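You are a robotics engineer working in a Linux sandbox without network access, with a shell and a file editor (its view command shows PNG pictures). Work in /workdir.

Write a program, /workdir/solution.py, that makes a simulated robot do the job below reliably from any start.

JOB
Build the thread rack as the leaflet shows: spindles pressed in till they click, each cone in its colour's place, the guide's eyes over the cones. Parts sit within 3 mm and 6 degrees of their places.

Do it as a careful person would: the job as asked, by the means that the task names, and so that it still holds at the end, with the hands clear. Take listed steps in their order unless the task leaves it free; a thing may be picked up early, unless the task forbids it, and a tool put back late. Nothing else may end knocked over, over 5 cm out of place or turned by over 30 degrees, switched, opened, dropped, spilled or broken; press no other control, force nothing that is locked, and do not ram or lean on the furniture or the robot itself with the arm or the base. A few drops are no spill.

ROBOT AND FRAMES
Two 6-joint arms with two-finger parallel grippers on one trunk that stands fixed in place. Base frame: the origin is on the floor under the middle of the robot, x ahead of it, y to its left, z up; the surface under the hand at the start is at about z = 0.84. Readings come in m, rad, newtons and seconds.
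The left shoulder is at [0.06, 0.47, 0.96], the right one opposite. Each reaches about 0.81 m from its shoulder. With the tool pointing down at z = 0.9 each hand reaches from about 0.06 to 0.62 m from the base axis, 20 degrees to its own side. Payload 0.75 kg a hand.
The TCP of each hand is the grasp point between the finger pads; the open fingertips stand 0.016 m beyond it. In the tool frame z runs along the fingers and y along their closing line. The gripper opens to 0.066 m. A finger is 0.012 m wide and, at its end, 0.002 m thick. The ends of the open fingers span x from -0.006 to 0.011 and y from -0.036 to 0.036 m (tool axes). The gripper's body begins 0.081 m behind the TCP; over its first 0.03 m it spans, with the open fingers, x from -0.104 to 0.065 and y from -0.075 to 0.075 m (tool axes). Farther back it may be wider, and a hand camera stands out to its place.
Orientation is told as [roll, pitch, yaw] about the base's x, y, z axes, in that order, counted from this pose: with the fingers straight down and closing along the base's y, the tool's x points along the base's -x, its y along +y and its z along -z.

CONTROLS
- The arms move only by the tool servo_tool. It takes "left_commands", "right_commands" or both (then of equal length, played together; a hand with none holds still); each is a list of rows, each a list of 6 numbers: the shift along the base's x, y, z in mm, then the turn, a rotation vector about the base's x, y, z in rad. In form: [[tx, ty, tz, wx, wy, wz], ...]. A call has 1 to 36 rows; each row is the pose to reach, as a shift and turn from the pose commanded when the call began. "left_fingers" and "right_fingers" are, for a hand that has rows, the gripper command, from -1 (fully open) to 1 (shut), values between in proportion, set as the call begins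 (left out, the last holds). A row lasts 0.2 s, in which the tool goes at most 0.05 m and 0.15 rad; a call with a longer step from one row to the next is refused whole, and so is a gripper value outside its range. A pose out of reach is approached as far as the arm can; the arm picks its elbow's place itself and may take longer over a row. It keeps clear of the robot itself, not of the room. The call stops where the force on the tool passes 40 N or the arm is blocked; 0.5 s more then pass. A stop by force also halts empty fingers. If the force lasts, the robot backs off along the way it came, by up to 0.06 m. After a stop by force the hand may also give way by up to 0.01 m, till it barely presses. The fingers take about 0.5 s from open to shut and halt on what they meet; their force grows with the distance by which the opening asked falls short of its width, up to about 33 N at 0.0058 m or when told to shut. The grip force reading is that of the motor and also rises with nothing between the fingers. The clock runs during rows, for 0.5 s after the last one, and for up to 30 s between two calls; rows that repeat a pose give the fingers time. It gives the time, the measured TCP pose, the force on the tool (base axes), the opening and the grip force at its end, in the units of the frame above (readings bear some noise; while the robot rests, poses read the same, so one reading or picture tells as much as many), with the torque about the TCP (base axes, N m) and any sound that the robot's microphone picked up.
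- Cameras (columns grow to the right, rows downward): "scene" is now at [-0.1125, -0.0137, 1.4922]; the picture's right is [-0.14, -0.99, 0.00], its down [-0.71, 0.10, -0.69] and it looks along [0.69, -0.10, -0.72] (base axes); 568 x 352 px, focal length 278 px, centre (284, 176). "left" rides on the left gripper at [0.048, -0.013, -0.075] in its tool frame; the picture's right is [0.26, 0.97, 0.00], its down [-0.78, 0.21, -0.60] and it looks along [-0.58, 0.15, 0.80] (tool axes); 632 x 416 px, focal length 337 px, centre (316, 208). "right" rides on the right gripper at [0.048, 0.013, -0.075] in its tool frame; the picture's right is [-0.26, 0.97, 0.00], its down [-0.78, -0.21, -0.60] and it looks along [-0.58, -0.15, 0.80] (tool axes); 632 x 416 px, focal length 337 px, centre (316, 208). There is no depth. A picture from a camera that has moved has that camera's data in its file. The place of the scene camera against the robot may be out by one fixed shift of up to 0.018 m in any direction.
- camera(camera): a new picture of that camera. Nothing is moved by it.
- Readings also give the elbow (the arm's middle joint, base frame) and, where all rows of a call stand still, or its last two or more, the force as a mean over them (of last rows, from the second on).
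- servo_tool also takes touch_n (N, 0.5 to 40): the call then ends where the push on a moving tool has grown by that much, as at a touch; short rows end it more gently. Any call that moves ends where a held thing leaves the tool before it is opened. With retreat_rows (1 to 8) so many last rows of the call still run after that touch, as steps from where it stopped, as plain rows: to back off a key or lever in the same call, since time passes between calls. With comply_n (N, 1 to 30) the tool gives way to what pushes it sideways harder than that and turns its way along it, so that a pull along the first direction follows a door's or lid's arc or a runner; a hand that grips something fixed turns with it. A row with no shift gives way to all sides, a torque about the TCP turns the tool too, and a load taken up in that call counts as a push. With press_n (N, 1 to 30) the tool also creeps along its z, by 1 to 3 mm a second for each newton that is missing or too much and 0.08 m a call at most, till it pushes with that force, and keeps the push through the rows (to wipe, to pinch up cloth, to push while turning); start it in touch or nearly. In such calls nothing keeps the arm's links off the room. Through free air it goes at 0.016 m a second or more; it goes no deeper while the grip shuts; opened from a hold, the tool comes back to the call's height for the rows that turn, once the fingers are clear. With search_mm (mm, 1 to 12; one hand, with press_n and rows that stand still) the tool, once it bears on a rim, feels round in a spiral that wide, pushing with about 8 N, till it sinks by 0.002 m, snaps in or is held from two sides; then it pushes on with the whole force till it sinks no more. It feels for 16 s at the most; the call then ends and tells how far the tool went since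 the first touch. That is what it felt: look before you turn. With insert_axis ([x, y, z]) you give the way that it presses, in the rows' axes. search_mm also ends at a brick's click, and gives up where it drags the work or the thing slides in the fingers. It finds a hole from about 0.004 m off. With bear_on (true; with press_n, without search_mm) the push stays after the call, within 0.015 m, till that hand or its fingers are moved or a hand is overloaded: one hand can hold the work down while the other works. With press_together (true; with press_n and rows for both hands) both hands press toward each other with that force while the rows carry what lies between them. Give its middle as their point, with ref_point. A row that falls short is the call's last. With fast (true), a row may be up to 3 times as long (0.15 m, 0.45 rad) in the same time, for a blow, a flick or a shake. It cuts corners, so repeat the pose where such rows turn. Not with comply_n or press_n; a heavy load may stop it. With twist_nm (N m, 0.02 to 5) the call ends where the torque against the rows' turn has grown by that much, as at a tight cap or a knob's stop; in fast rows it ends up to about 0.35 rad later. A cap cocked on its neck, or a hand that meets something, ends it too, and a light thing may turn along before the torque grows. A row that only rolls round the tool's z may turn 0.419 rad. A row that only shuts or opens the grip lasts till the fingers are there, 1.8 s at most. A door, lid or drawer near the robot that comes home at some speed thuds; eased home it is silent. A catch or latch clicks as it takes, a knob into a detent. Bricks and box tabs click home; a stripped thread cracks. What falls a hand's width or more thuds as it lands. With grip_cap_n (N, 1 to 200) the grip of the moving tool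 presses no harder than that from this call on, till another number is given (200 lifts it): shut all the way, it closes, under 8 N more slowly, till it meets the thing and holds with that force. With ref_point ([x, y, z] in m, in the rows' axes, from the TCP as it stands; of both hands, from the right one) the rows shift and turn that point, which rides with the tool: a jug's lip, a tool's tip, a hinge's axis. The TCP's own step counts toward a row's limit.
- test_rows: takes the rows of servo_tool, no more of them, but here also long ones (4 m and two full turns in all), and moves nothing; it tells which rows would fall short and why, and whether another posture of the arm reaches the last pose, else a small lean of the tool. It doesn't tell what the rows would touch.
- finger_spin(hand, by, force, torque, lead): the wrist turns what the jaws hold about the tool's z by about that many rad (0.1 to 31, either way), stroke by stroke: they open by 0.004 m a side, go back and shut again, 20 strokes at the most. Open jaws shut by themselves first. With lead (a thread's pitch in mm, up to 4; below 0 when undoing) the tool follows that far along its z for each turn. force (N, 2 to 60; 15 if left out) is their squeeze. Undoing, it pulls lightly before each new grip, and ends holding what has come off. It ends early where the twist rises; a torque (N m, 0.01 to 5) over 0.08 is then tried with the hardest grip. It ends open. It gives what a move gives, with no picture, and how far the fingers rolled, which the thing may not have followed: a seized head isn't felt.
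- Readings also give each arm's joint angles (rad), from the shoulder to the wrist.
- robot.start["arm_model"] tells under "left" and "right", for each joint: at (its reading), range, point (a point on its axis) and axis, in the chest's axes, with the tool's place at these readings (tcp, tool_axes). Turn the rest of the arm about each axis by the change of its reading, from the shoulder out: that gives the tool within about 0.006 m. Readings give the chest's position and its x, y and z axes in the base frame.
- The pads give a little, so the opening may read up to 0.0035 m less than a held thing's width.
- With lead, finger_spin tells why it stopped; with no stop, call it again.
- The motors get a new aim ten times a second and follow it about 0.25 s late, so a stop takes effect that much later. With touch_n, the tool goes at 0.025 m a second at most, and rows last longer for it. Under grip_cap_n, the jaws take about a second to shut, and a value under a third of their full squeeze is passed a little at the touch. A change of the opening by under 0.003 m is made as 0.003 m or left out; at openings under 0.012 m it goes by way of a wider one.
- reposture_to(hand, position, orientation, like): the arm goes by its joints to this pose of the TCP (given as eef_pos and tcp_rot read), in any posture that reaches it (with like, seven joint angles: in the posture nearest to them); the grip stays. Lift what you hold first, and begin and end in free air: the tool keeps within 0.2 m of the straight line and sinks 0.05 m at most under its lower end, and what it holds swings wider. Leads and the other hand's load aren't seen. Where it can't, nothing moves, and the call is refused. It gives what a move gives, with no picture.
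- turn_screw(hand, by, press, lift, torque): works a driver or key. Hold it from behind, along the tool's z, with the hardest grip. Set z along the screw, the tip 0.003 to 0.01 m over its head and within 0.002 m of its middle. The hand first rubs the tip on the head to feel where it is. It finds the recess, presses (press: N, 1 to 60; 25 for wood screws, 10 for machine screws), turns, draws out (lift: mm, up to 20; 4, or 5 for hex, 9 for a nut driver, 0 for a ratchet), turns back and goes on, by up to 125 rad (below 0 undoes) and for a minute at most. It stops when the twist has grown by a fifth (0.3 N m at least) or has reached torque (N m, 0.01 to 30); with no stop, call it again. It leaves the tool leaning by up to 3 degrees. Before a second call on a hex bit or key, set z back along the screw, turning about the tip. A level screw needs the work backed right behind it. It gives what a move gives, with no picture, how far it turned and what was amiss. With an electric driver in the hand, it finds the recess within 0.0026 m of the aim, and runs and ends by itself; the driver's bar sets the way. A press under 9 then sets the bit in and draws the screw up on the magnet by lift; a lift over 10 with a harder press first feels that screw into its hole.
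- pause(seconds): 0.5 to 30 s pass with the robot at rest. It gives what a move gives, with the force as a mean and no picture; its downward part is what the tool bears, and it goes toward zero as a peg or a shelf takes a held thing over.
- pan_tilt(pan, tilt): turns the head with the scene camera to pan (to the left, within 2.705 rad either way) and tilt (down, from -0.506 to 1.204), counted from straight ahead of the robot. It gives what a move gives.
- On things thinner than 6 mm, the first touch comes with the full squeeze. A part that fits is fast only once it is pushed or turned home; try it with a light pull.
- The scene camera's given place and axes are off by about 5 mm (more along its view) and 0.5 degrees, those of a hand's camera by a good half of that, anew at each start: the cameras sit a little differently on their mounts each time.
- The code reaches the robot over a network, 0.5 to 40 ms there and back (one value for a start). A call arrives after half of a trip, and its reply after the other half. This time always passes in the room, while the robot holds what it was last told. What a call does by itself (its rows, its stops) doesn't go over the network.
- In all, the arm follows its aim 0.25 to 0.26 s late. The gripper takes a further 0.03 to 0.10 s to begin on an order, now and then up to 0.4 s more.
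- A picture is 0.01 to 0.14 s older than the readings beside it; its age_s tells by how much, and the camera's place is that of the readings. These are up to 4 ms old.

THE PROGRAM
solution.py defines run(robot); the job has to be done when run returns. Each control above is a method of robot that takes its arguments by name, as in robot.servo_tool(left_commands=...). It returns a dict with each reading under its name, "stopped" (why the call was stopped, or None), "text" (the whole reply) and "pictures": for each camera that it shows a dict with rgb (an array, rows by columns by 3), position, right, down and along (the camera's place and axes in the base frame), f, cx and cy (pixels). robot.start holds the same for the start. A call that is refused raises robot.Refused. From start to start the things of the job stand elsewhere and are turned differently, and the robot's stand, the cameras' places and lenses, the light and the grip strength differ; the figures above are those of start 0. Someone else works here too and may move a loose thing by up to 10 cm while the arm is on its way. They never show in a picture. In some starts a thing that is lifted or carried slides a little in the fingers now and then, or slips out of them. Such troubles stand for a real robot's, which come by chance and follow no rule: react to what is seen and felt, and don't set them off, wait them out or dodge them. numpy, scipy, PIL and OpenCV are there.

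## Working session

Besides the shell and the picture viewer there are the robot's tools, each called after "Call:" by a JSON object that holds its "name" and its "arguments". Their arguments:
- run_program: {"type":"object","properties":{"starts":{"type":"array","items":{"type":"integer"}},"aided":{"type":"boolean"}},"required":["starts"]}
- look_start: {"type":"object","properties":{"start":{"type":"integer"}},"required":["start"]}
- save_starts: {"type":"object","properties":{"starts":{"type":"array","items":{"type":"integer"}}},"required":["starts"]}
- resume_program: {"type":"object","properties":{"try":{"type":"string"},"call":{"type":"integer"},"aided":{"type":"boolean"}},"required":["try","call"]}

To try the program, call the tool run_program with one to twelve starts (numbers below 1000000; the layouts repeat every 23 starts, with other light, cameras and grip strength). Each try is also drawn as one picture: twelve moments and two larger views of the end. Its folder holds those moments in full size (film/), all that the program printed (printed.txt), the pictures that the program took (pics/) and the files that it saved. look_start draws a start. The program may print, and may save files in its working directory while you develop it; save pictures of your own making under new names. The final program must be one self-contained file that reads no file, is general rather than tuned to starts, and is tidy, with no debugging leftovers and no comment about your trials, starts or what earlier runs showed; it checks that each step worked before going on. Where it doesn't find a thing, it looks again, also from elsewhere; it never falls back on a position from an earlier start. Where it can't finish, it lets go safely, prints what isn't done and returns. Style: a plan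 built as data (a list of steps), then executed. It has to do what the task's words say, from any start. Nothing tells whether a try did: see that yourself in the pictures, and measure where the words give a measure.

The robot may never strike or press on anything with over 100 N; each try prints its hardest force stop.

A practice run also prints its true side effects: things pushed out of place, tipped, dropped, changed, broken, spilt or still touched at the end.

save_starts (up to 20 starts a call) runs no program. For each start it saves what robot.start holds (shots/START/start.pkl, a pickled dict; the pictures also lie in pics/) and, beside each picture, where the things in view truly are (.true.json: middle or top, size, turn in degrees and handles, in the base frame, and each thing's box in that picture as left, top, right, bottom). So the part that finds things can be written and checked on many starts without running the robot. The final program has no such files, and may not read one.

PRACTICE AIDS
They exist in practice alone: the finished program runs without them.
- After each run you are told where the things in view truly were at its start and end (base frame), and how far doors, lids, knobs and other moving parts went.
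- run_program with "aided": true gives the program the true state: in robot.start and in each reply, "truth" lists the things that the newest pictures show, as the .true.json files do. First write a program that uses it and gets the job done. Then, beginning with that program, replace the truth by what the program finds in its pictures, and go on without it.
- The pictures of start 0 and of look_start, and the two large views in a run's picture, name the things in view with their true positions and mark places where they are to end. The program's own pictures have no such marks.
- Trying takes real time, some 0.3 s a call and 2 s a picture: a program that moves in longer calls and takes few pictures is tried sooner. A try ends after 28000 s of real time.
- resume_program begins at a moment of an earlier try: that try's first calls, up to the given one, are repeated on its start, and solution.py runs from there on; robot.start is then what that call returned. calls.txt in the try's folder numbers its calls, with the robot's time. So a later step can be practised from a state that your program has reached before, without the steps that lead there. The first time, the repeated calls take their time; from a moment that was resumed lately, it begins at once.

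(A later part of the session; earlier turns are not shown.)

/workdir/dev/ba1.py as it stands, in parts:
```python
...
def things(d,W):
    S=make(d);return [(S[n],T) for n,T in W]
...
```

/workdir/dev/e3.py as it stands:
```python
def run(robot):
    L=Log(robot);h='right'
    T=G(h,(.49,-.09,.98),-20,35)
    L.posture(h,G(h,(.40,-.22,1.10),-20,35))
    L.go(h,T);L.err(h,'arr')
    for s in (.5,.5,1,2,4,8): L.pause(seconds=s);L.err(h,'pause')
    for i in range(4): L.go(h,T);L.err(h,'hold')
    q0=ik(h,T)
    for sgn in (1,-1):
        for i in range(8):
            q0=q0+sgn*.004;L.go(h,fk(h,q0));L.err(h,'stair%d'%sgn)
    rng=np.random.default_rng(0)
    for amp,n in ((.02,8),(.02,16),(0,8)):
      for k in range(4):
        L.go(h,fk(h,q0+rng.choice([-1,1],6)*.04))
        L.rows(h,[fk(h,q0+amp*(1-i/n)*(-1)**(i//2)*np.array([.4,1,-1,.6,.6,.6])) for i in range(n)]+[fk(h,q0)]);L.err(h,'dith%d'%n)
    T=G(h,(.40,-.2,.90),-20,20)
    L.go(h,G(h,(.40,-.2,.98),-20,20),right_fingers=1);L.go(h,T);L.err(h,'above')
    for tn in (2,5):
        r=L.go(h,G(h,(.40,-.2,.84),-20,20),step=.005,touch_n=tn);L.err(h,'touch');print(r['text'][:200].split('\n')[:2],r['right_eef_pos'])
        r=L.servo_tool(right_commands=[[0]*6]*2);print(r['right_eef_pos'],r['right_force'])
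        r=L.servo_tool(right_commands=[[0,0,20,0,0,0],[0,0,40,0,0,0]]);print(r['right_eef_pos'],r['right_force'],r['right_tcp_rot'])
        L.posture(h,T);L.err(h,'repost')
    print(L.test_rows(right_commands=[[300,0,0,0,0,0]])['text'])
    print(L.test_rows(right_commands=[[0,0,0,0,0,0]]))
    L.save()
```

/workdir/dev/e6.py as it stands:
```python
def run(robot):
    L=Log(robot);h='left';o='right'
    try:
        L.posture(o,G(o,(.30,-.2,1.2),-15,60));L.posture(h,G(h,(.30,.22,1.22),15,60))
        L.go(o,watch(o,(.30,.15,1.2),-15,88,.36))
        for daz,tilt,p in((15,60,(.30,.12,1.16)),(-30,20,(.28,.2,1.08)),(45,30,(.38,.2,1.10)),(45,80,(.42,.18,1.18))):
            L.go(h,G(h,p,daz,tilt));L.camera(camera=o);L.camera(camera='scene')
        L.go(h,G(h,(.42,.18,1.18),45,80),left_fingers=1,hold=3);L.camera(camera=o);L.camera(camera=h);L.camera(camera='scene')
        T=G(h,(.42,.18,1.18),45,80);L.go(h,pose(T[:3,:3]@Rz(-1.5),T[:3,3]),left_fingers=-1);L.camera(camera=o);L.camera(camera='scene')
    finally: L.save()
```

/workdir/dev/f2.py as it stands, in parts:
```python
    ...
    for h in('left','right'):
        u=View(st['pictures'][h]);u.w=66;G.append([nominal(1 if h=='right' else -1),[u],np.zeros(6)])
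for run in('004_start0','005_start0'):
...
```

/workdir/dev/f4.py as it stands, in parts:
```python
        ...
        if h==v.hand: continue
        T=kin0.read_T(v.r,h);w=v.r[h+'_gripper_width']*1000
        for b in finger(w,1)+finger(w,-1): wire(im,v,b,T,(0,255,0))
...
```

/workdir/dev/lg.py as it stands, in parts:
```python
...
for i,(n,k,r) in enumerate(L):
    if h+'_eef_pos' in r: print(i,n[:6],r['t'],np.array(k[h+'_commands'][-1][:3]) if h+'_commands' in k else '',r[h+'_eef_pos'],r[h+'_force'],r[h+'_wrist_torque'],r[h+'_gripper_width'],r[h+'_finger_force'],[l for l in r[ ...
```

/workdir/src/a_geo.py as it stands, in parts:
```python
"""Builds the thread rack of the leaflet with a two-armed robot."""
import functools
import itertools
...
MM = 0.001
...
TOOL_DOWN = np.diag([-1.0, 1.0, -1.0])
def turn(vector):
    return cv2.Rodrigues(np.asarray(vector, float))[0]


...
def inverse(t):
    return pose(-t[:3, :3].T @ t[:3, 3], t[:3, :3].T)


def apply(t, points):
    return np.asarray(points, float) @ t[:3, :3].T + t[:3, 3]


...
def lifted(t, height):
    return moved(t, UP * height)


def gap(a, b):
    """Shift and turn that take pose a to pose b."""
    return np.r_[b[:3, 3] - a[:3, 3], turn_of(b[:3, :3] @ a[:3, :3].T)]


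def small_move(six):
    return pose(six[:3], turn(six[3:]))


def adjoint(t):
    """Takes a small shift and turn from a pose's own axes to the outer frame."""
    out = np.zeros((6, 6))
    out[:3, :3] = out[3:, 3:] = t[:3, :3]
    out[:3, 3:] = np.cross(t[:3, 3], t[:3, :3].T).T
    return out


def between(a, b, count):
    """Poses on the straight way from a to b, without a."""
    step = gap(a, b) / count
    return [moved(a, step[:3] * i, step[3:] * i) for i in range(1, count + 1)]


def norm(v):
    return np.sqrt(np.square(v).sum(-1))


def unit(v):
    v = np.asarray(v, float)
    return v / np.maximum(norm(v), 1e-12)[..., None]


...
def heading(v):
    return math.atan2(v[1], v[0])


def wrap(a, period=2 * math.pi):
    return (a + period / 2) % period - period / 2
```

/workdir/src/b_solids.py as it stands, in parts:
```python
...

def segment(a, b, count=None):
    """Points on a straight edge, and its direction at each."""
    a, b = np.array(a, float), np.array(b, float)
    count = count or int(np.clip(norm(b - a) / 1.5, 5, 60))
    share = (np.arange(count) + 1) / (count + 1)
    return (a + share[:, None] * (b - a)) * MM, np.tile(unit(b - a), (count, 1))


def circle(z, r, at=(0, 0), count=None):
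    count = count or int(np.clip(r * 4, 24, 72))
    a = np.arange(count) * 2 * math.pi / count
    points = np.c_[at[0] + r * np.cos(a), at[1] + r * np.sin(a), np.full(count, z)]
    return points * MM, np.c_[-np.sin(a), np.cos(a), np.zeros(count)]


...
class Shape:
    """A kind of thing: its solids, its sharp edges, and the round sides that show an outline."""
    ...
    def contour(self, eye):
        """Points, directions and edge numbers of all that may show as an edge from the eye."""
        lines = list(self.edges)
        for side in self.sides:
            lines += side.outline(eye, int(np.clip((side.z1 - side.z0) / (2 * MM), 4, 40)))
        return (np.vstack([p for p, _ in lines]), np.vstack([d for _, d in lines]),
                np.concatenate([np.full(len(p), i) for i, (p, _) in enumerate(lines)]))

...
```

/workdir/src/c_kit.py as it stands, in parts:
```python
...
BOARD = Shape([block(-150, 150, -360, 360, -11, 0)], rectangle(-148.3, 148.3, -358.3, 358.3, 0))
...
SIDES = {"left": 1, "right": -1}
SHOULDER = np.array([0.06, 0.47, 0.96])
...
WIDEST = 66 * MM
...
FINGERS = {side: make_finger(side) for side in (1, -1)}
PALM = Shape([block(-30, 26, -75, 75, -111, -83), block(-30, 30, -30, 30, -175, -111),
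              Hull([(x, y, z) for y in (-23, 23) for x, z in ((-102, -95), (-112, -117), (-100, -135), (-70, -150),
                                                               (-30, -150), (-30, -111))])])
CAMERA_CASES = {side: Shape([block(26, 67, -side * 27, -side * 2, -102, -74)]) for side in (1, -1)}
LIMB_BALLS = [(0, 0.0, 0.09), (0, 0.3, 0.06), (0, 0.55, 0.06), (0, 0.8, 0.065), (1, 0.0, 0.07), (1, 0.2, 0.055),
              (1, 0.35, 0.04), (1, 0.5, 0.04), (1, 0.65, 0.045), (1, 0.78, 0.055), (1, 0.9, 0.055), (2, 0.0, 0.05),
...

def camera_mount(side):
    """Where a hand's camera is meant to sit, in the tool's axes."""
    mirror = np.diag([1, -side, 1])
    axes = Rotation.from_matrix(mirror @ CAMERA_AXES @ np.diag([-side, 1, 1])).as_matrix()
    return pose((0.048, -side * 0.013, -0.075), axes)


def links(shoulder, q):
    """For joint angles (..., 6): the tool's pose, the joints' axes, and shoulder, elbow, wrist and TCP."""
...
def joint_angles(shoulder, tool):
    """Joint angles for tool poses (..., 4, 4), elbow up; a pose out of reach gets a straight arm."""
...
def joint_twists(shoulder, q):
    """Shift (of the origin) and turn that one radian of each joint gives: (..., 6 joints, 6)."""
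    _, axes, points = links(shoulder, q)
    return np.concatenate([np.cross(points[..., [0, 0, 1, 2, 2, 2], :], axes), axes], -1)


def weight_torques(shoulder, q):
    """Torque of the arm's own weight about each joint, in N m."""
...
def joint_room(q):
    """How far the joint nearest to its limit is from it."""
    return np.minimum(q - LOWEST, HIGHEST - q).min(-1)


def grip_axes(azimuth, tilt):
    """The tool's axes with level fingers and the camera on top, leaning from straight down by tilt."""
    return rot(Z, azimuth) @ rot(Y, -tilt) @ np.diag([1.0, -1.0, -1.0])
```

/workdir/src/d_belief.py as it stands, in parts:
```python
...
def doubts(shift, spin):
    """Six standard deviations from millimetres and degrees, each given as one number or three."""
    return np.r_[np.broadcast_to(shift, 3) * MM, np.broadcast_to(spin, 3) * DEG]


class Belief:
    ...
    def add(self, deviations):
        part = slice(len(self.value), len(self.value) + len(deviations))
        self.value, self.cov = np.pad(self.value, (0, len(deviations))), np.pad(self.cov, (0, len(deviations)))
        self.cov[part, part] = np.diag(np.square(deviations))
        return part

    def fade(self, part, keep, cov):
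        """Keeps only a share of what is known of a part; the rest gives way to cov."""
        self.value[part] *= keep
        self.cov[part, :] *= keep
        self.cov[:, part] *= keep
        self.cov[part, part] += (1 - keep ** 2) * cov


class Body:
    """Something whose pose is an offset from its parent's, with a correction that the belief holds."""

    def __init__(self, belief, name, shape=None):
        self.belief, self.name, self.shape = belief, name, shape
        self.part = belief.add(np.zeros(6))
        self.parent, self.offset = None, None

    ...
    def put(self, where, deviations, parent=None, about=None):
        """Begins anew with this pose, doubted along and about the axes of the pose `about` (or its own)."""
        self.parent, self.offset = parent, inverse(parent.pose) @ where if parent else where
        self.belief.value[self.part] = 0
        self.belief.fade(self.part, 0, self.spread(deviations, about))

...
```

```bash
cd /workdir/src; python3 - <<'EOF'
s=open('b_solids.py').read()
s=s.replace('''def segment(''','''class Ball:
    def __init__(self, r):
        self.r = r * MM
        self.corners = np.vstack([np.eye(3), -np.eye(3)]) * self.r

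    def distance(self, points):
        return norm(points) - self.r

    def hides(self, points, eye, margin):
        ray = eye - points
        nearest = np.clip(-(points * ray).sum(1) / (ray ** 2).sum(1), 0, 1)
        return norm(points + nearest[:, None] * ray) < self.r + margin


def segment(''',1)
open('b_solids.py','w').write(s)
s=open('c_kit.py').read()
i=s.index('LIMB_BALLS');j=s.index('def camera_mount')
s=s[:i]+'''LIMB_SHARES = np.array([0, 0.3, 0.55, 0.8, 1, 1.2, 1.35, 1.5, 1.65, 1.78, 1.9, 2, 2.2])
LIMB_WEIGHTS = np.clip(1 - np.abs(LIMB_SHARES[:, None] - np.arange(4)), 0, 1)
LIMB_BALLS = [Shape([Ball(r)]) for r in (90, 60, 60, 65, 70, 55, 40, 40, 45, 55, 55, 50, 45)]


'''+s[j:]
open('c_kit.py','w').write(s)
EOF
cat > e_vision.py <<'EOF'
# ---------------------------------------------------------------------------
# Seeing: the edges of the shapes are fitted to the edges in a picture
# ---------------------------------------------------------------------------
GAMMA = 2.2
DIRECTIONS = 12


@dataclasses.dataclass(frozen=True)
class Tint:
    """A colour as logarithms of red to green, blue to green, and brightness to that of the mat."""
    mean: tuple
    spread: tuple


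MAT_TINT = Tint((-0.28, 0.01, 0.0), (0.08, 0.08, 9.0))


def vivid(image):
    grey = image.mean(2, keepdims=True)
    return grey + 1.5 * (image - grey)


@dataclasses.dataclass
class Trace:
    """The part of a body's contour that a camera should see, in the body's own axes."""
    points: np.ndarray
    directions: np.ndarray
    weights: np.ndarray


class View:
    """One picture and the camera that took it."""

    def __init__(self, picture, camera):
        self.camera, self.focal = camera, picture["f"]
        self.centre = np.array([picture["cx"], picture["cy"]]) - 0.5
        self.rgb = np.asarray(picture["rgb"], np.float32)
        self.size = np.array(self.rgb.shape[1::-1])
        self.light = cv2.GaussianBlur(vivid((self.rgb / 255) ** GAMMA), (0, 0), 0.6)

    def project(self, points):
        local = apply(inverse(self.camera.pose), points)
        return self.centre + self.focal * local[..., :2] / np.maximum(local[..., 2:], 1e-3)

    def shows(self, pixels):
        return ((pixels > 4) & (pixels < self.size - 5)).all(-1)

    def point_at(self, pixels, height):
        """Where the rays of these pixels meet a level plane."""
        eye = self.camera.pose
        rays = (np.asarray(pixels) - self.centre) / self.focal @ eye[:3, :2].T + eye[:3, Z]
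        return eye[:3, 3] + rays * (height - eye[Z, 3]) / np.minimum(rays[..., Z:], -1e-3)

    def rates(self, points):
        """Pixels of some points, their depth, and how the pixels move with a shift and turn of the points."""
        eye = self.camera.pose
        local = apply(inverse(eye), points)
        depth = np.maximum(local[:, Z:], 1e-3)
        slopes = local[:, :2] / depth
        by_shift = (eye[:3, :2].T - slopes[..., None] * eye[:3, Z]) * (self.focal / depth)[..., None]
        by_turn = np.cross(points[:, None], by_shift)
        return self.centre + self.focal * slopes, depth[:, 0], np.concatenate([by_shift, by_turn], -1)

    def lay_out(self, trace, where):
        """Pixels, their normals, depths and rates for a trace at a pose."""
        pixels, depth, rates = self.rates(apply(where, trace.points))
        along = unit(np.einsum("nij,nj->ni", rates[..., :3], trace.directions @ where[:3, :3].T))
        return pixels, np.c_[-along[:, 1], along[:, 0]], depth, rates

    def trace(self, shape, where, blockers):
        """Works out which edges of a shape show; blockers are (shape, pose, margin)."""
        eye = self.camera.pose[:3, 3]
        points, directions, lines = shape.contour(apply(inverse(where), eye))
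        pixels, normals, depth, _ = self.lay_out(Trace(points, directions, None), where)
        shown = np.flatnonzero(self.shows(pixels) & (depth > 0.02))
        for other, place, margin in [(shape, where, -0.05 * MM)] + blockers:
            if len(shown):
                back = inverse(place)
                shown = shown[~other.hides(apply(back @ where, points[shown]), apply(back, eye), margin)]
        shown = shown[np.unique(np.c_[lines[shown], pixels[shown] // 2], axis=0, return_index=True)[1]]
        pixels, normals, lines = pixels[shown], normals[shown], lines[shown]
        apart = pixels[:, None] - pixels
        blurred_together = ((norm(apart) < 12) & (np.abs((apart * normals[:, None]).sum(-1)) < 2.5)
                            & (lines[:, None] != lines) & (np.abs(normals @ normals.T) > 0.9)).any(1)
        weights = np.minimum(1, 5 / np.bincount(lines)[lines]) * np.where(blurred_together, 0.15, 1)
        return Trace(points[shown], directions[shown], weights)

    def nearest_edges(self, pixels, normals, reach):
        """For each point, the offset of the likeliest edge along its normal, and how clear that edge is."""
        half = int(max(3, 2.5 * reach)) * 2 + 2
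        steps = np.arange(-half, half + 1) / 2
        sideways = np.c_[normals[:, 1], -normals[:, 0]]
        profile = 0
        for aside in (-1, 0, 1):
            grid = ((pixels + aside * sideways)[:, None] + steps[:, None] * normals[:, None]).astype(np.float32)
            profile = profile + cv2.remap(self.light, grid, None, cv2.INTER_CUBIC, borderMode=cv2.BORDER_REPLICATE) / 3
        slope = norm(profile[:, 2:] - profile[:, :-2])
        before, here, after, steps = slope[:, :-2], slope[:, 1:-1], slope[:, 2:], steps[2:-2]
        level = np.maximum(profile[:, 2:-2].mean(-1), 0.004)
        strength = here * 255 / GAMMA * level ** (1 / GAMMA - 1)
        score = np.where((here >= before) & (here > after), strength / (strength + 12), 0)
        best = np.arange(len(pixels)), (score * np.exp(-0.5 * (steps / reach) ** 2)).argmax(1)
        bend = np.minimum(before[best] - 2 * here[best] + after[best], -1e-9)
        offsets = steps[best[1]] + 0.5 * np.clip(0.5 * (before[best] - after[best]) / bend, -0.5, 0.5)
        return offsets, (score[best] > 0) * strength[best] ** 2 / (strength[best] ** 2 + 36)

    def support(self, trace, where):
        """The share of a trace that lies on edges of the picture."""
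        if len(trace.points) == 0:
            return 0.0
        offsets, clear = self.nearest_edges(*self.lay_out(trace, where)[:2], 1.5)
        return float(np.mean(np.minimum(1, 1.5 * clear) * np.exp(-0.5 * (offsets / 0.8) ** 2)))

    @functools.cached_property
    def edge_maps(self):
        """How much each pixel looks like an edge, for each direction of the edge's normal."""
        image = cv2.GaussianBlur(vivid(self.rgb), (0, 0), 1.0)
        dx, dy = cv2.Sobel(image, -1, 1, 0) / 8, cv2.Sobel(image, -1, 0, 1) / 8
        xx, xy, yy = (dx * dx).sum(2), (dx * dy).sum(2), (dy * dy).sum(2)
        angles = np.arange(DIRECTIONS, dtype=np.float32)[:, None, None] * math.pi / DIRECTIONS
        slopes = np.sqrt(np.abs((xx + yy) / 2 + (xx - yy) / 2 * np.cos(2 * angles) + xy * np.sin(2 * angles)))
        excess = np.maximum(slopes - np.roll(slopes, DIRECTIONS // 2, 0), 0)
        return excess / (excess + 3)

    def slide(self, pixels, normals, reach, slack=0):
        """Slides a contour over the picture: the best few (score, shift) within reach."""
        rim = reach + slack
        total, chosen = 0, np.unique(np.linspace(0, len(pixels) - 1, 90).astype(int))
        kinds = np.round(np.arctan2(normals[:, 1], normals[:, 0]) * DIRECTIONS / math.pi).astype(int) % DIRECTIONS
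        for pixel, kind in zip(pixels[chosen], kinds[chosen]):
            window = cv2.getRectSubPix(self.edge_maps[kind], (2 * rim + 1,) * 2, tuple(pixel))
            total = total + (cv2.dilate(window, np.ones((2 * slack + 1,) * 2)) if slack else window)
        total = cv2.GaussianBlur(total / len(chosen), (0, 0), 0.5 + slack / 2)
        total -= np.median(total)
        rows, columns = np.nonzero(total == cv2.dilate(total, np.ones((5, 5))))
        return [(float(total[rows[i], columns[i]]), np.array([columns[i], rows[i]]) - rim)
                for i in np.argsort(-total[rows, columns])[:4]]

    @functools.cached_property
    def tints(self):
        red, green, blue = np.moveaxis(np.log(cv2.GaussianBlur(self.rgb, (0, 0), 0.8) + 8), 2, 0)
        tints = np.dstack([red - green, blue - green, (red + green + blue) / 3])
        mat = norm((tints - MAT_TINT.mean) / MAT_TINT.spread) < 1.5
        tints[..., 2] -= np.median(tints[mat, 2]) if mat.mean() > 0.02 else np.percentile(tints[..., 2], 90) - 1
        return tints

    def likeness(self, tint):
        return np.exp(-0.5 * (((self.tints - tint.mean) / tint.spread) ** 2).sum(2)).astype(np.float32)


def rough_shifts(view, traces):
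    """Finds roughly where each body's contour lies, so that the shifts of all agree with the belief."""
    belief, eye_sway = view.camera.belief, view.camera.sway()
    entries = []
    for body, trace in traces.items():
        if len(trace.points) < 12 or body.shape is BOARD:
            continue
        pixels, normals, _, rates = view.lay_out(trace, body.pose)
        sway, middle = body.sway() - eye_sway, rates.mean(0)
        cov = sway @ belief.cov @ sway.T
        doubt = math.sqrt(np.trace(middle @ cov @ middle.T))
        warp = math.sqrt(np.einsum("nij,jk,nik->", rates - middle, cov, rates - middle) / len(rates))
        peaks = view.slide(pixels, normals, int(np.clip(3 * doubt + 3, 6, 80)), int(min(warp / 1.5, 4)))
        worth = 40 * min(1.0, len(pixels) / 40)
        entries.append((body, middle @ sway, 1.5 + warp / 2, [(worth * (s - 0.12), at) for s, at in peaks]))
    if not entries:
        return {}
    entries.sort(key=lambda entry: -entry[3][0][0])
    rates = np.vstack([entry[1] for entry in entries])
    cov = rates @ belief.cov @ rates.T + np.diag(np.repeat([entry[2] ** 2 for entry in entries], 2))
    beam = [(0.0, {})]
    for i, entry in enumerate(entries):
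        beam += [(gain + worth, {**shifts, i: at}) for gain, shifts in beam for worth, at in entry[3] if worth > 0]

        def cost(guess):
            rows = [2 * k + axis for k in guess[1] for axis in (0, 1)]
            shifts = np.ravel(list(guess[1].values()))
            return shifts @ np.linalg.solve(cov[np.ix_(rows, rows)], shifts) / 2 - guess[0]

        beam = sorted(beam, key=cost)[:8]
    return {entries[i][0]: at for i, at in beam[0][1].items()}


def fit_edges(view, tracer, bodies, shifts):
    """Moves the belief till the bodies' edges lie on the picture's; returns the information gained."""
    belief = view.camera.belief
    before, count = belief.value.copy(), len(belief.value)
    for stage, reach in enumerate((None, 4, 3, 2, 1.5, 1.2, 1, 1)):
        if stage in (0, 1, 4):
            traces = tracer(bodies)
        information, pull, eye_sway = np.zeros((count, count)), np.zeros(count), view.camera.sway()
        for body, trace in traces.items():
            if len(trace.points) < 4 or (reach is None and body not in shifts):
                continue
            pixels, normals, depth, rates = view.lay_out(trace, body.pose)
            if reach is None:
                offsets, weights = normals @ shifts[body], np.full(len(pixels), 1.5 / len(pixels))
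            else:
                offsets, clear = view.nearest_edges(pixels, normals, reach)
                noise = (0.4 * reach) ** 2 + (0.3 * MM * view.focal / depth) ** 2
                weights = trace.weights * clear / (1 + (offsets / (0.5 * reach)) ** 2) / noise
            rows, sway = np.einsum("ni,nij->nj", normals, rates), body.sway() - eye_sway
            information += sway.T @ (rows.T * weights @ rows) @ sway
            pull += sway.T @ (rows.T @ (weights * offsets))
        gain = np.linalg.solve(np.eye(count) + belief.cov @ information, belief.cov)
        belief.value = before + gain @ (pull + information @ (belief.value - before))
    return (gain + gain.T) / 2


def observe(view, bodies, blockers):
    """Refines the belief from one picture. Returns (support, points in view) for each body."""
    belief = view.camera.belief

    def tracer(chosen):
        placed = [(body, (body.shape, body.pose, body.rim)) for body in bodies]
        return {body: view.trace(body.shape, body.pose, blockers + [b for other, b in placed if other is not body])
                for body in chosen}

    before, traces = belief.value.copy(), tracer(bodies)
    shifts = rough_shifts(view, traces)
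    chosen = [body for body in bodies if body in shifts or body.shape is BOARD]
    for _ in range(2):
        belief.value = before.copy()
        cov = fit_edges(view, tracer, chosen, shifts)
        sights = {body: (view.support(trace, body.pose), len(trace.points)) for body, trace in tracer(bodies).items()}
        agreeing = [body for body in bodies if sights[body][0] > 0.25 and sights[body][1] >= 6]
        if set(agreeing) == set(chosen):
            break
        chosen = agreeing
    belief.cov = cov
    return sights


EOF
sed -i 's/^import functools/import dataclasses\nimport functools/' a_geo.py
python3 - <<'EOF'
s=open('d_belief.py').read()
s=s.replace('''    def __init__(self, belief, name, shape=None):
        self.belief, self.name, self.shape = belief, name, shape
''','''    def __init__(self, belief, name, shape=None, rim=-0.1 * MM):
        self.belief, self.name, self.shape, self.rim = belief, name, shape, rim
''')
open('d_belief.py','w').write(s)
EOF
cat > f_arm.py <<'EOF'
# ---------------------------------------------------------------------------
# An arm: its calibration, and moves that allow for the softness and friction of its joints
# ---------------------------------------------------------------------------
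class Trouble(Exception):
    """A step did not go as meant."""


JOINT_SIGNS = {"left": np.array([-1, 1, 1, -1, 1, -1]), "right": np.ones(6)}
JOINT_OFFSET_DOUBT = np.full(6, 0.025)
JOINT_SAG_DOUBT = np.array([0, 0.004, 0.005, 0.03, 0.03, 0.03])
JOINT_PLAY_DOUBT = np.array([0, 0, 0, 0.008, 0.008, 0.008])
NEARBY_DOUBT = doubts(0.7, 0.25)
SAG = np.array([0, 0.0036, 0.0036, 0.008, 0.008, 0.0])
FRICTION = np.array([0.005, 0.004, 0.004, 0.005, 0.005, 0.005])
LOAD_FRICTION = np.array([0, 0.0018, 0.0018, 0, 0, 0])


class Arm(Body):
    """Its pose is where the tool truly is; q are the joint angles as read."""

    def __init__(self, robot, belief, name):
        super().__init__(belief, name)
        self.robot, self.side = robot, SIDES[name]
        self.shoulder = SHOULDER * [1, self.side, 1]
        self.errors = belief.add(np.r_[JOINT_OFFSET_DOUBT, JOINT_SAG_DOUBT, JOINT_PLAY_DOUBT])
        belief.fade(self.part, 0, np.diag(NEARBY_DOUBT ** 2))
        self.fingers = {side: Body(belief, "finger", FINGERS[side], 1.0 * MM) for side in (1, -1)}
        self.q = self.aim = self.held = self.partner = None
        self.extra_lead = np.zeros((2, 6))
        self.read(robot.start)
        self.camera = Body(belief, name)
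        self.camera.put(self.pose @ camera_mount(self.side), doubts((2, 2, 3.5), 0.35), self)

    # -- calibration --
    def error_terms(self, q):
        load = weight_torques(self.shoulder, q)
        return np.stack([np.ones_like(load), load, np.tanh(load / 0.05)], -2)

    def bend(self, q):
        return (self.error_terms(q) * self.belief.value[self.errors].reshape(3, 6)).sum(-2)

    def tool(self, q):
        return links(self.shoulder, q + self.bend(q))[0] @ small_move(self.belief.value[self.part])

    def angles_for(self, poses):
        true = joint_angles(self.shoulder, np.asarray(poses) @ inverse(small_move(self.belief.value[self.part])))
        return true - self.bend(true - self.bend(true))

    @property
    def pose(self):
        key = (self.q.tobytes(), self.belief.value[self.part.start:self.errors.stop].tobytes())
        if key != getattr(self, "pose_key", None):
            self.pose_key, self.known_pose = key, self.tool(self.q)
        return self.known_pose

    def sway(self):
        out = np.zeros((6, len(self.belief.value)))
        twists = joint_twists(self.shoulder, self.q + self.bend(self.q))
        out[:, self.errors] = np.tile(twists.T, 3) * self.error_terms(self.q).ravel()
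        out[:, self.part] = adjoint(self.pose)
        return out

    def read(self, reply):
        """Takes over the readings of a reply."""
        rotation = Rotation.from_euler("xyz", reply[self.name + "_tcp_rot"]).as_matrix() @ TOOL_DOWN
        q = joint_angles(self.shoulder, pose(reply[self.name + "_eef_pos"], rotation))
        if self.q is not None:
            self.belief.fade(self.part, math.exp(-norm(q - self.q) / 0.8 - 0.003), np.diag(NEARBY_DOUBT ** 2))
        self.q, self.width = q, reply[self.name + "_gripper_width"]
        self.force, self.squeeze = np.array(reply[self.name + "_force"]), reply[self.name + "_finger_force"]
        for side, finger in self.fingers.items():
            finger.put(self.pose @ pose((0, side * self.width / 2, 0)), doubts((0.1, 0.3, 0.1), 0.2), self)

    def solids(self, q=None, width=None):
        """(shape, pose) of the palm, the camera's case, the limbs and, last, the two fingers."""
        q, width = self.q if q is None else q, self.width if width is None else width
        tool, _, points = links(self.shoulder, q + self.bend(q))
        return ([(PALM, tool), (CAMERA_CASES[self.side], tool)]
                + [(ball, pose(at)) for ball, at in zip(LIMB_BALLS, LIMB_WEIGHTS @ points)]
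                + [(FINGERS[side], tool @ pose((0, side * width / 2, 0))) for side in (1, -1)])

    # -- moves --
    def take_reply(self, reply):
        self.read(reply)
        self.partner.read(reply)
        return reply

    def lead(self, q, way):
        """How far a joint's aim must lie beyond q for it to stay (way 0) or to move (way 1 or -1)."""
        load = weight_torques(self.shoulder, q)
        extra = self.extra_lead[0] * (1 + way) / 2 + self.extra_lead[1] * (1 - way) / 2
        return -SAG * load + way * (FRICTION + LOAD_FRICTION * np.abs(load)) + extra

    def reset_aim(self):
        """Makes the aim known again after a call that left it open. The tool must be in free air."""
        aim = self.q + self.lead(self.q, 0)
        tool = links(self.shoulder, aim)[0]
        angles = Rotation.from_matrix(tool[:3, :3] @ TOOL_DOWN).as_euler("xyz")
        self.take_reply(self.robot.reposture_to(
            hand=self.name, position=tool[:3, 3].tolist(), orientation=angles.tolist(),
            like=np.insert(aim * JOINT_SIGNS[self.name], 2, 0).tolist()))
        self.aim = tool

    def send(self, aims, opening=None, **options):
        """Plays tool poses as rows, in as many calls as they need. Returns the last reply."""
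        poses = [self.aim]
        for aim in aims:
            step = gap(poses[-1], aim)
            poses += between(poses[-1], aim, int(max(norm(step[:3]) / 0.048, norm(step[3:]) / 0.125)) + 1)
        if opening is not None:
            options[self.name + "_fingers"] = float(np.clip(1 - 2 * opening / WIDEST, -1, 1))
        poses.pop(0)
        while poses:
            rows = np.array([gap(self.aim, p) for p in poses[:36]]) * [1000, 1000, 1000, 1, 1, 1]
            rows = rows[:np.argmax(np.r_[norm(rows[:, 3:]) > 1.6, True])]
            reply = self.take_reply(self.robot.servo_tool(**{self.name + "_commands": rows.tolist()}, **options))
            if reply["stopped"]:
                self.aim = links(self.shoulder, self.q)[0]
                raise Trouble(f"the {self.name} arm was stopped: {reply['stopped']}")
            self.aim, poses = poses[len(rows) - 1], poses[len(rows):]
        return reply

    def follow(self, path, opening=None):
        """Goes through closely spaced joint angles without looking at the readings on the way."""
        path = np.asarray(path)
        ways = np.tanh(np.diff(path, axis=0, prepend=[self.q]) / 0.002)
        return self.send(links(self.shoulder, path + self.lead(path, ways))[0], opening)

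    def nudge(self, q):
        """One short move to q; what the joints fall short of it goes into the lead of the next."""
        start, wanted = self.q, q - self.q
        way = np.where(np.abs(wanted) > [0.0004, 0.0004, 0.0006, 0.002, 0.0015, 0.003], np.sign(wanted), 0)
        reply = self.send([links(self.shoulder, q + self.lead(q, way))[0]])
        stuck = np.abs(self.q - start) < 0.3 * np.abs(wanted)
        shortfall = np.clip((q - self.q) * 0.8 + stuck * way * 0.001, -0.006, 0.006)
        self.extra_lead = np.clip(self.extra_lead + np.array([way > 0, way < 0]) * shortfall, -0.015, 0.015)
        return reply

    def settle(self, goal, within, tries=8):
        """Nudges till the tool is within this distance of a pose."""
        for _ in range(tries):
            miss = gap(self.pose, goal)
            if norm(miss[:3]) < within and norm(miss[3:]) < 0.004 + within / 0.15:
                return True
            self.nudge(self.angles_for(goal))
        return False


EOF
```

```text
(no output)
```

```bash
cd /workdir/src; cat > g_cell.py <<'EOF'
# ---------------------------------------------------------------------------
# The work cell: what stands where, and how the arms get about in it
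# ---------------------------------------------------------------------------
TRAVEL_ROOM = 22 * MM
PARKED = np.array([0.3, -0.5, 1.65])
WORK_AREA = np.array([[0.2, -0.85], [0.8, 0.65]])


class Thing(Body):
    def __init__(self, belief, name, kind):
        super().__init__(belief, name, kind.shape)
        self.kind, self.sightings = kind, 0


@functools.cache
def hand_skin(side, width):
    """Points all over a hand whose fingers stand this many millimetres apart."""
    finger = np.vstack([s.skin(gap_mm * MM) for s, gap_mm in zip(FINGERS[1].solids, (5, 11, 14))]) + [0, width * MM / 2, 0]
    body = [s.skin(14 * MM) for s in PALM.solids + CAMERA_CASES[side].solids]
    return np.vstack([finger, finger * [1, -1, 1], *body])


def joint_path(arm, corners):
    """Joint angles, a row apart, along straight legs, slow at both ends."""
    fine = np.vstack([corners[:1]] + [np.linspace(a, b, 41)[1:] for a, b in zip(corners, corners[1:])])
    places = links(arm.shoulder, fine)[0][:, :3, 3]
    reach, spin = (0.026, 0.09) if arm.held else (0.034, 0.115)
    rows = np.maximum(norm(np.diff(places, axis=0)) / reach, norm(np.diff(fine, axis=0)) / spin)
    rows = np.r_[0, np.cumsum(rows + 1e-9)]
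    ramp = np.arange(1, int(rows[-1]) + 5)
    pace = np.cumsum(np.minimum(1, np.minimum(ramp, ramp[::-1]) / 4))
    return np.array([np.interp(pace / pace[-1] * rows[-1], rows, joint) for joint in fine.T]).T


class Cell:
    def __init__(self, robot):
        self.robot, self.belief = robot, Belief()
        self.arms = [Arm(robot, self.belief, name) for name in SIDES]
        self.arms[0].partner, self.arms[1].partner = self.arms[::-1]
        self.head = Body(self.belief, "scene")
        self.things, self.keep_out, self.board = [], [], None
        self.dice = np.random.default_rng(0)

    def add(self, name, kind):
        self.things.append(Thing(self.belief, name, kind))
        return self.things[-1]

    @property
    def located(self):
        return [thing for thing in self.things if thing.offset is not None]

    # -- room to move --
    def obstacles(self, without=()):
        return self.keep_out + [(t.shape, t.pose) for t in self.located
                                if t not in without and not isinstance(t.parent, Arm)]

    def clearance(self, arm, q, width, obstacles, load=None):
        """Least distance from the obstacles for each set of joint angles; load is (shape, pose in the tool)."""
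        q = np.atleast_2d(q)
        tools, _, joints = links(arm.shoulder, q + arm.bend(q))
        skin = hand_skin(arm.side, round(width / MM))
        radii = np.minimum(0.07 * norm(skin - [0.004, 0, 0.016]), 0.008)
        if load:
            skin = np.vstack([skin, apply(load[1], load[0].skin)])
            radii = np.pad(radii, (0, len(skin) - len(radii)))
        hand = skin @ np.swapaxes(tools[:, :3, :3], 1, 2) + tools[:, None, :3, 3]
        room = np.minimum((hand[..., Z] - radii).min(1) - TABLE, 0.05)
        room = np.minimum(room, norm(hand[:, ::8, :2] - arm.shoulder[:2]).min(1) - 0.12)
        limb_radii = np.array([ball.solids[0].r for ball in LIMB_BALLS[2:]]) + 0.008
        for points, sizes in ((hand, radii), (LIMB_WEIGHTS[2:] @ joints, limb_radii)):
            low, high = points.min(1), points.max(1)
            for shape, where in obstacles:
                corners, rim = apply(where, shape.corners), 0.03 + sizes.max()
                box = corners.min(0) - rim, corners.max(0) + rim
                near = np.flatnonzero(((high > box[0]) & (low < box[1])).all(1))
                i, k = np.nonzero(((points[near] > box[0]) & (points[near] < box[1])).all(2))
                if len(i):
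                    np.minimum.at(room, near[i], shape.distance(apply(inverse(where), points[near[i], k])) - sizes[k])
        return np.minimum(room, 0.03)

    def detours(self, arm, start, goal):
        """Sets of joint angles to pass through on a way, the plainest first."""
        def raised(q, height):
            return np.clip(arm.angles_for(lifted(arm.tool(q), height)), LOWEST, HIGHEST)

        def drawn_back(q, angle):
            return np.clip(q + [0, -angle, 0.6 * angle, 0, 0, 0], LOWEST, HIGHEST)

        yield []
        for height in (0.03, 0.07, 0.12, 0.2):
            yield [raised((start + goal) / 2, height)]
            yield [raised(start, height), raised(goal, height)]
            yield [drawn_back(start, 3 * height), drawn_back(goal, 3 * height)]
        for _ in range(60):
            vias = [drawn_back(raised(q, self.dice.uniform(0, 0.1)), self.dice.uniform(0, 0.8)) for q in (start, goal)]
            yield [np.clip(q + self.dice.normal(0, 0.12, 6), LOWEST, HIGHEST) for q in vias]

    def route(self, arm, goal, width):
        """A path with room to spare all the way, or None."""
        obstacles = self.obstacles() + arm.partner.solids()
        load = arm.held and (arm.held.shape, inverse(arm.pose) @ arm.held.pose)
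        ends = self.clearance(arm, [arm.q, goal], width, obstacles, load)
        if ends[1] < -1 * MM:
            return None
        for vias in self.detours(arm, arm.q, goal):
            path = joint_path(arm, [arm.q, *vias, goal])
            places = links(arm.shoulder, np.vstack([arm.q, path]))[0][:, :3, 3]
            gone = np.cumsum(norm(np.diff(places, axis=0)))
            needed = np.minimum(TRAVEL_ROOM, np.minimum(ends[0] + 0.15 * gone, ends[1] + 0.15 * (gone[-1] - gone)))
            if (self.clearance(arm, path, width, obstacles, load) > needed - 2.5 * MM).all():
                return path
        return None

    def travel(self, arm, goal, opening=None):
        """Takes an arm to these joint angles, after the other arm has made way if need be."""
        width = max(arm.width, opening or 0)
        path = self.route(arm, goal, width)
        if path is None and not arm.partner.held and self.park(arm.partner):
            path = self.route(arm, goal, width)
        if path is None:
            raise Trouble(f"the {arm.name} arm has no free way")
        arm.follow(path, opening)

    def park(self, arm):
        """Draws an arm back to its own side. Tells whether it had to move."""
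        goal = np.r_[PARKED * [arm.side, 1, 1], np.clip(arm.q[3], -0.6, 0.6), 1.0, arm.q[5]]
        if norm(goal[:3] - arm.q[:3]) < 0.1:
            return False
        path = self.route(arm, np.clip(goal, LOWEST, HIGHEST), arm.width)
        if path is None:
            raise Trouble(f"the {arm.name} arm has no free way back")
        arm.follow(path)
        return True

    def make_way(self, arm, q, width):
        """Parks the other arm if it is near where this one is about to work."""
        if self.clearance(arm, q, width, arm.partner.solids()).min() < 12 * MM:
            self.park(arm.partner)

    # -- looking --
    def blockers(self, viewer):
        """The parts of the robot that may hide things from a hand's or the head's camera."""
        return [(shape, where, 8 * MM) for arm in self.arms if arm is not viewer
                for shape, where in arm.solids()[:-2 if viewer else None]]

    def snapshot(self, arm):
        camera = arm.camera if arm else self.head
        picture = self.robot.camera(camera=camera.name)["pictures"][camera.name]
        if camera.offset is None:
            axes = Rotation.from_matrix(np.c_[picture["right"], picture["down"], picture["along"]]).as_matrix()
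            camera.put(pose(picture["position"], axes), doubts(10, 0.5))
        view = View(picture, camera)
        view.arm = arm
        return view

    def study(self, view):
        """Fits all located things to a picture; view.sights tells how well each was seen."""
        fingers = [finger for arm in self.arms for finger in arm.fingers.values()] if view.arm else []
        view.sights = observe(view, self.located + fingers, self.blockers(view.arm))
        return view

    def look(self, arm=None):
        """Takes and studies a picture of a hand's camera or, with no arm, of the head's."""
        view = self.study(self.snapshot(arm))
        for thing in self.located:
            thing.sightings += bool(arm) and view.sights[thing][0] > 0.3 and view.sights[thing][1] > 20
        return view

    def vantage(self, arm, points, distances, steepness, obstacles, hiders=()):
        """Joint angles from which a hand's camera sees most of these points, at about this angle from above."""
        target, mount = points.mean(0), inverse(arm.pose) @ arm.camera.pose
        outward = heading(target - arm.shoulder)
        tools = []
        for distance, aside, tilt in itertools.product(distances, range(-75, 76, 15), range(5, 101, 10)):
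            axes = grip_axes(outward + aside * DEG, tilt * DEG)
            tools.append(pose(target - axes @ apply(mount, unit([0, -0.22, 1]) * distance), axes))
        tools = np.array(tools)
        q = arm.angles_for(tools)
        tools, q = tools[joint_room(q) > 0.05], q[joint_room(q) > 0.05]
        eyes = tools @ mount
        sight = target - eyes[:, :3, 3]
        cost = (np.abs(np.arccos(-unit(sight)[:, Z]) - steepness) + 4 * np.abs(norm(sight) - distances[0])
                + 0.08 * norm(q - arm.q))
        best = np.argsort(cost)[:90]
        if len(best):
            best = best[self.clearance(arm, q[best], arm.width, obstacles) > TRAVEL_ROOM - 2 * MM][:25]
        for i in best:
            local = apply(inverse(eyes[i]), points)
            hidden = (np.abs(local[:, :2]) > local[:, 2:] * [0.88, 0.56]).any(1)
            own = [(FINGERS[side], tools[i] @ pose((0, side * arm.width / 2, 0))) for side in (1, -1)]
            for shape, where in own + list(hiders):
                hidden |= shape.hides(apply(inverse(where), points), apply(inverse(where), eyes[i, :3, 3]), 2 * MM)
            cost[i] += 3 * hidden.mean()
        return q[min(best, key=cost.__getitem__)] if len(best) else None

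    def inspect(self, points, distances=(0.24, 0.3, 0.36), steepness=0.2, arms=None):
        """Looks at some points with the nearest free hand that can. Returns the view, or None."""
        free = [arm for arm in arms or self.arms if not arm.held]
        for arm in sorted(free, key=lambda arm: norm(points.mean(0) - arm.shoulder)):
            busy = arm.partner.solids() if arm.partner.held else []
            q = self.vantage(arm, points, distances, steepness, self.obstacles() + busy, busy)
            if q is not None:
                self.travel(arm, q, WIDEST)
                return self.look(arm)
        return None

    # -- finding things --
    def resting(self, shape, rotation, spot):
        """How a shape rests with its middle over a spot, and the doubts of that pose."""
        board = self.board.pose
        local = apply(inverse(board), [*spot[:2], 0])[:2]
        axis = np.argmax(np.abs(local) - BOARD_HALF)
        outside, outward = abs(local[axis]) - BOARD_HALF[axis], board[:3, axis] * np.sign(local[axis])
        corners = (shape.corners - shape.middle) @ rotation.T
        reach, height = -(corners @ outward).min(), BOARD_TOP if outside < 0 else TABLE
        if 0 < outside < reach - 2 * MM:
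            tip = turn(np.cross(UP, outward) * math.atan2(BOARD_TOP - TABLE, reach + outside))
            rotation, corners = tip @ rotation, corners @ tip.T
        where = pose([*spot[:2], height - corners[:, Z].min()] - rotation @ shape.middle, rotation)
        on_edge = -8 * MM < outside < reach + 6 * MM
        return where, doubts((8, 8, 4), (12, 12, 10)) if on_edge else doubts((8, 8, 0.3), (0.3, 0.3, 10))

    def find_board(self, view, board):
        """Locates the board by its mat."""
        cell = 4 * MM
        xs, ys = (np.arange(*ends, cell) for ends in WORK_AREA.T)
        ground = np.dstack([*np.meshgrid(xs, ys, indexing="ij"), np.full((len(xs), len(ys)), BOARD_TOP)])
        mat = cv2.remap(view.likeness(MAT_TINT), view.project(ground).astype(np.float32), None, cv2.INTER_LINEAR) > 0.2
        labels, count = ndimage.label(ndimage.binary_opening(ndimage.binary_closing(mat, iterations=2), iterations=2))
        for label in range(1, count + 1):
            centre, sides, angle = cv2.minAreaRect((ground[labels == label, :2] / MM).astype(np.float32))
            if norm(np.sort(sides) * MM - 2 * BOARD_HALF) < 0.06:
                yaw = wrap(angle * DEG + (sides[0] > sides[1]) * math.pi / 2, math.pi)
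                board.put(pose([*np.array(centre) * MM, BOARD_TOP], rot(Z, yaw)), doubts((12, 12, 0.2), (0.05, 0.05, 2)))
                self.board = board
                return True
        return False

    def seeds(self, view, kind):
        """Pixels at which a thing of this kind may be: they have its colour and nothing known explains them."""
        likeness = view.likeness(kind.tint)
        rows, columns = np.indices(likeness.shape)
        ground = view.point_at(np.dstack([columns, rows]), BOARD_TOP + kind.shape.middle[Z])
        if kind.on_board:
            likeness *= (np.abs(apply(inverse(self.board.pose), ground)[..., :2]) < BOARD_HALF - 0.02).all(2)
        likeness *= ((ground[..., :2] > WORK_AREA[0]) & (ground[..., :2] < WORK_AREA[1])).all(2)
        known = [(t.shape, t.pose) for t in self.located if t is not self.board]
        for shape, where in known + (view.arm.solids()[-2:] if view.arm else []):
            for solid in shape.solids:
                outline = cv2.convexHull(view.project(apply(where, solid.corners)).clip(-4000, 4000).astype(np.int32))
                cv2.fillConvexPoly(likeness, outline, 0)
        radius = view.focal * kind.girth / 2 / (view.camera.pose[Z, 3] - BOARD_TOP)
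        likeness = cv2.GaussianBlur(likeness, (0, 0), max(0.5 * radius, 0.8))
        found = []
        while len(found) < 7 and likeness.max() > 0.15:
            found.append(np.unravel_index(likeness.argmax(), likeness.shape)[::-1])
            cv2.circle(likeness, tuple(map(int, found[-1])), int(2 * radius + 4), 0, -1)
        return found

    def guesses(self, view, kind, stances):
        """Likely poses of a thing of this kind in a picture, the best first."""
        blockers = self.blockers(view.arm) + [(t.shape, t.pose, t.rim) for t in self.located if t is not self.board]
        blockers += [(shape, where, 1 * MM) for arm in self.arms for shape, where in arm.solids()[-2:]]
        likeness, shape, found = view.likeness(kind.tint), kind.shape, []

        def placed(pixel, rotation):
            middle = view.point_at(pixel, BOARD_TOP + shape.middle[Z])
            for _ in range(2):
                where, deviations = self.resting(shape, rotation, middle)
                middle = view.point_at(pixel, apply(where, shape.middle)[Z])
            return where, deviations

        for seed in self.seeds(view, kind):
            best = []
            for rotation in stances:
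                where, _ = placed(seed, rotation)
                pixels, normals, depth, _ = view.lay_out(view.trace(shape, where, []), where)
                if len(pixels) >= 12:
                    score, shift = view.slide(pixels, normals, int(0.7 * view.focal * shape.size / depth.mean()) + 2)[0]
                    best.append((score, *placed(seed + shift, rotation)))
            for _, where, deviations in sorted(best, key=lambda guess: -guess[0])[:3]:
                pixels, normals, *_ = view.lay_out(view.trace(shape, where, blockers), where)
                inside = view.project(apply(where, shape.middle + 0.7 * (shape.skin - shape.middle)))
                if len(pixels) >= 12 and view.shows(inside).mean() > 0.7:
                    colour = likeness[tuple(inside[view.shows(inside)].round().astype(int).T[::-1])].mean()
                    score = view.slide(pixels, normals, 2)[0][0] if kind.tint else 0
                    found.append((view.support(view.trace(shape, where, blockers), where) * colour, where, deviations))
        return sorted(found, key=lambda guess: -guess[0])


EOF
```

```text
(no output)
```

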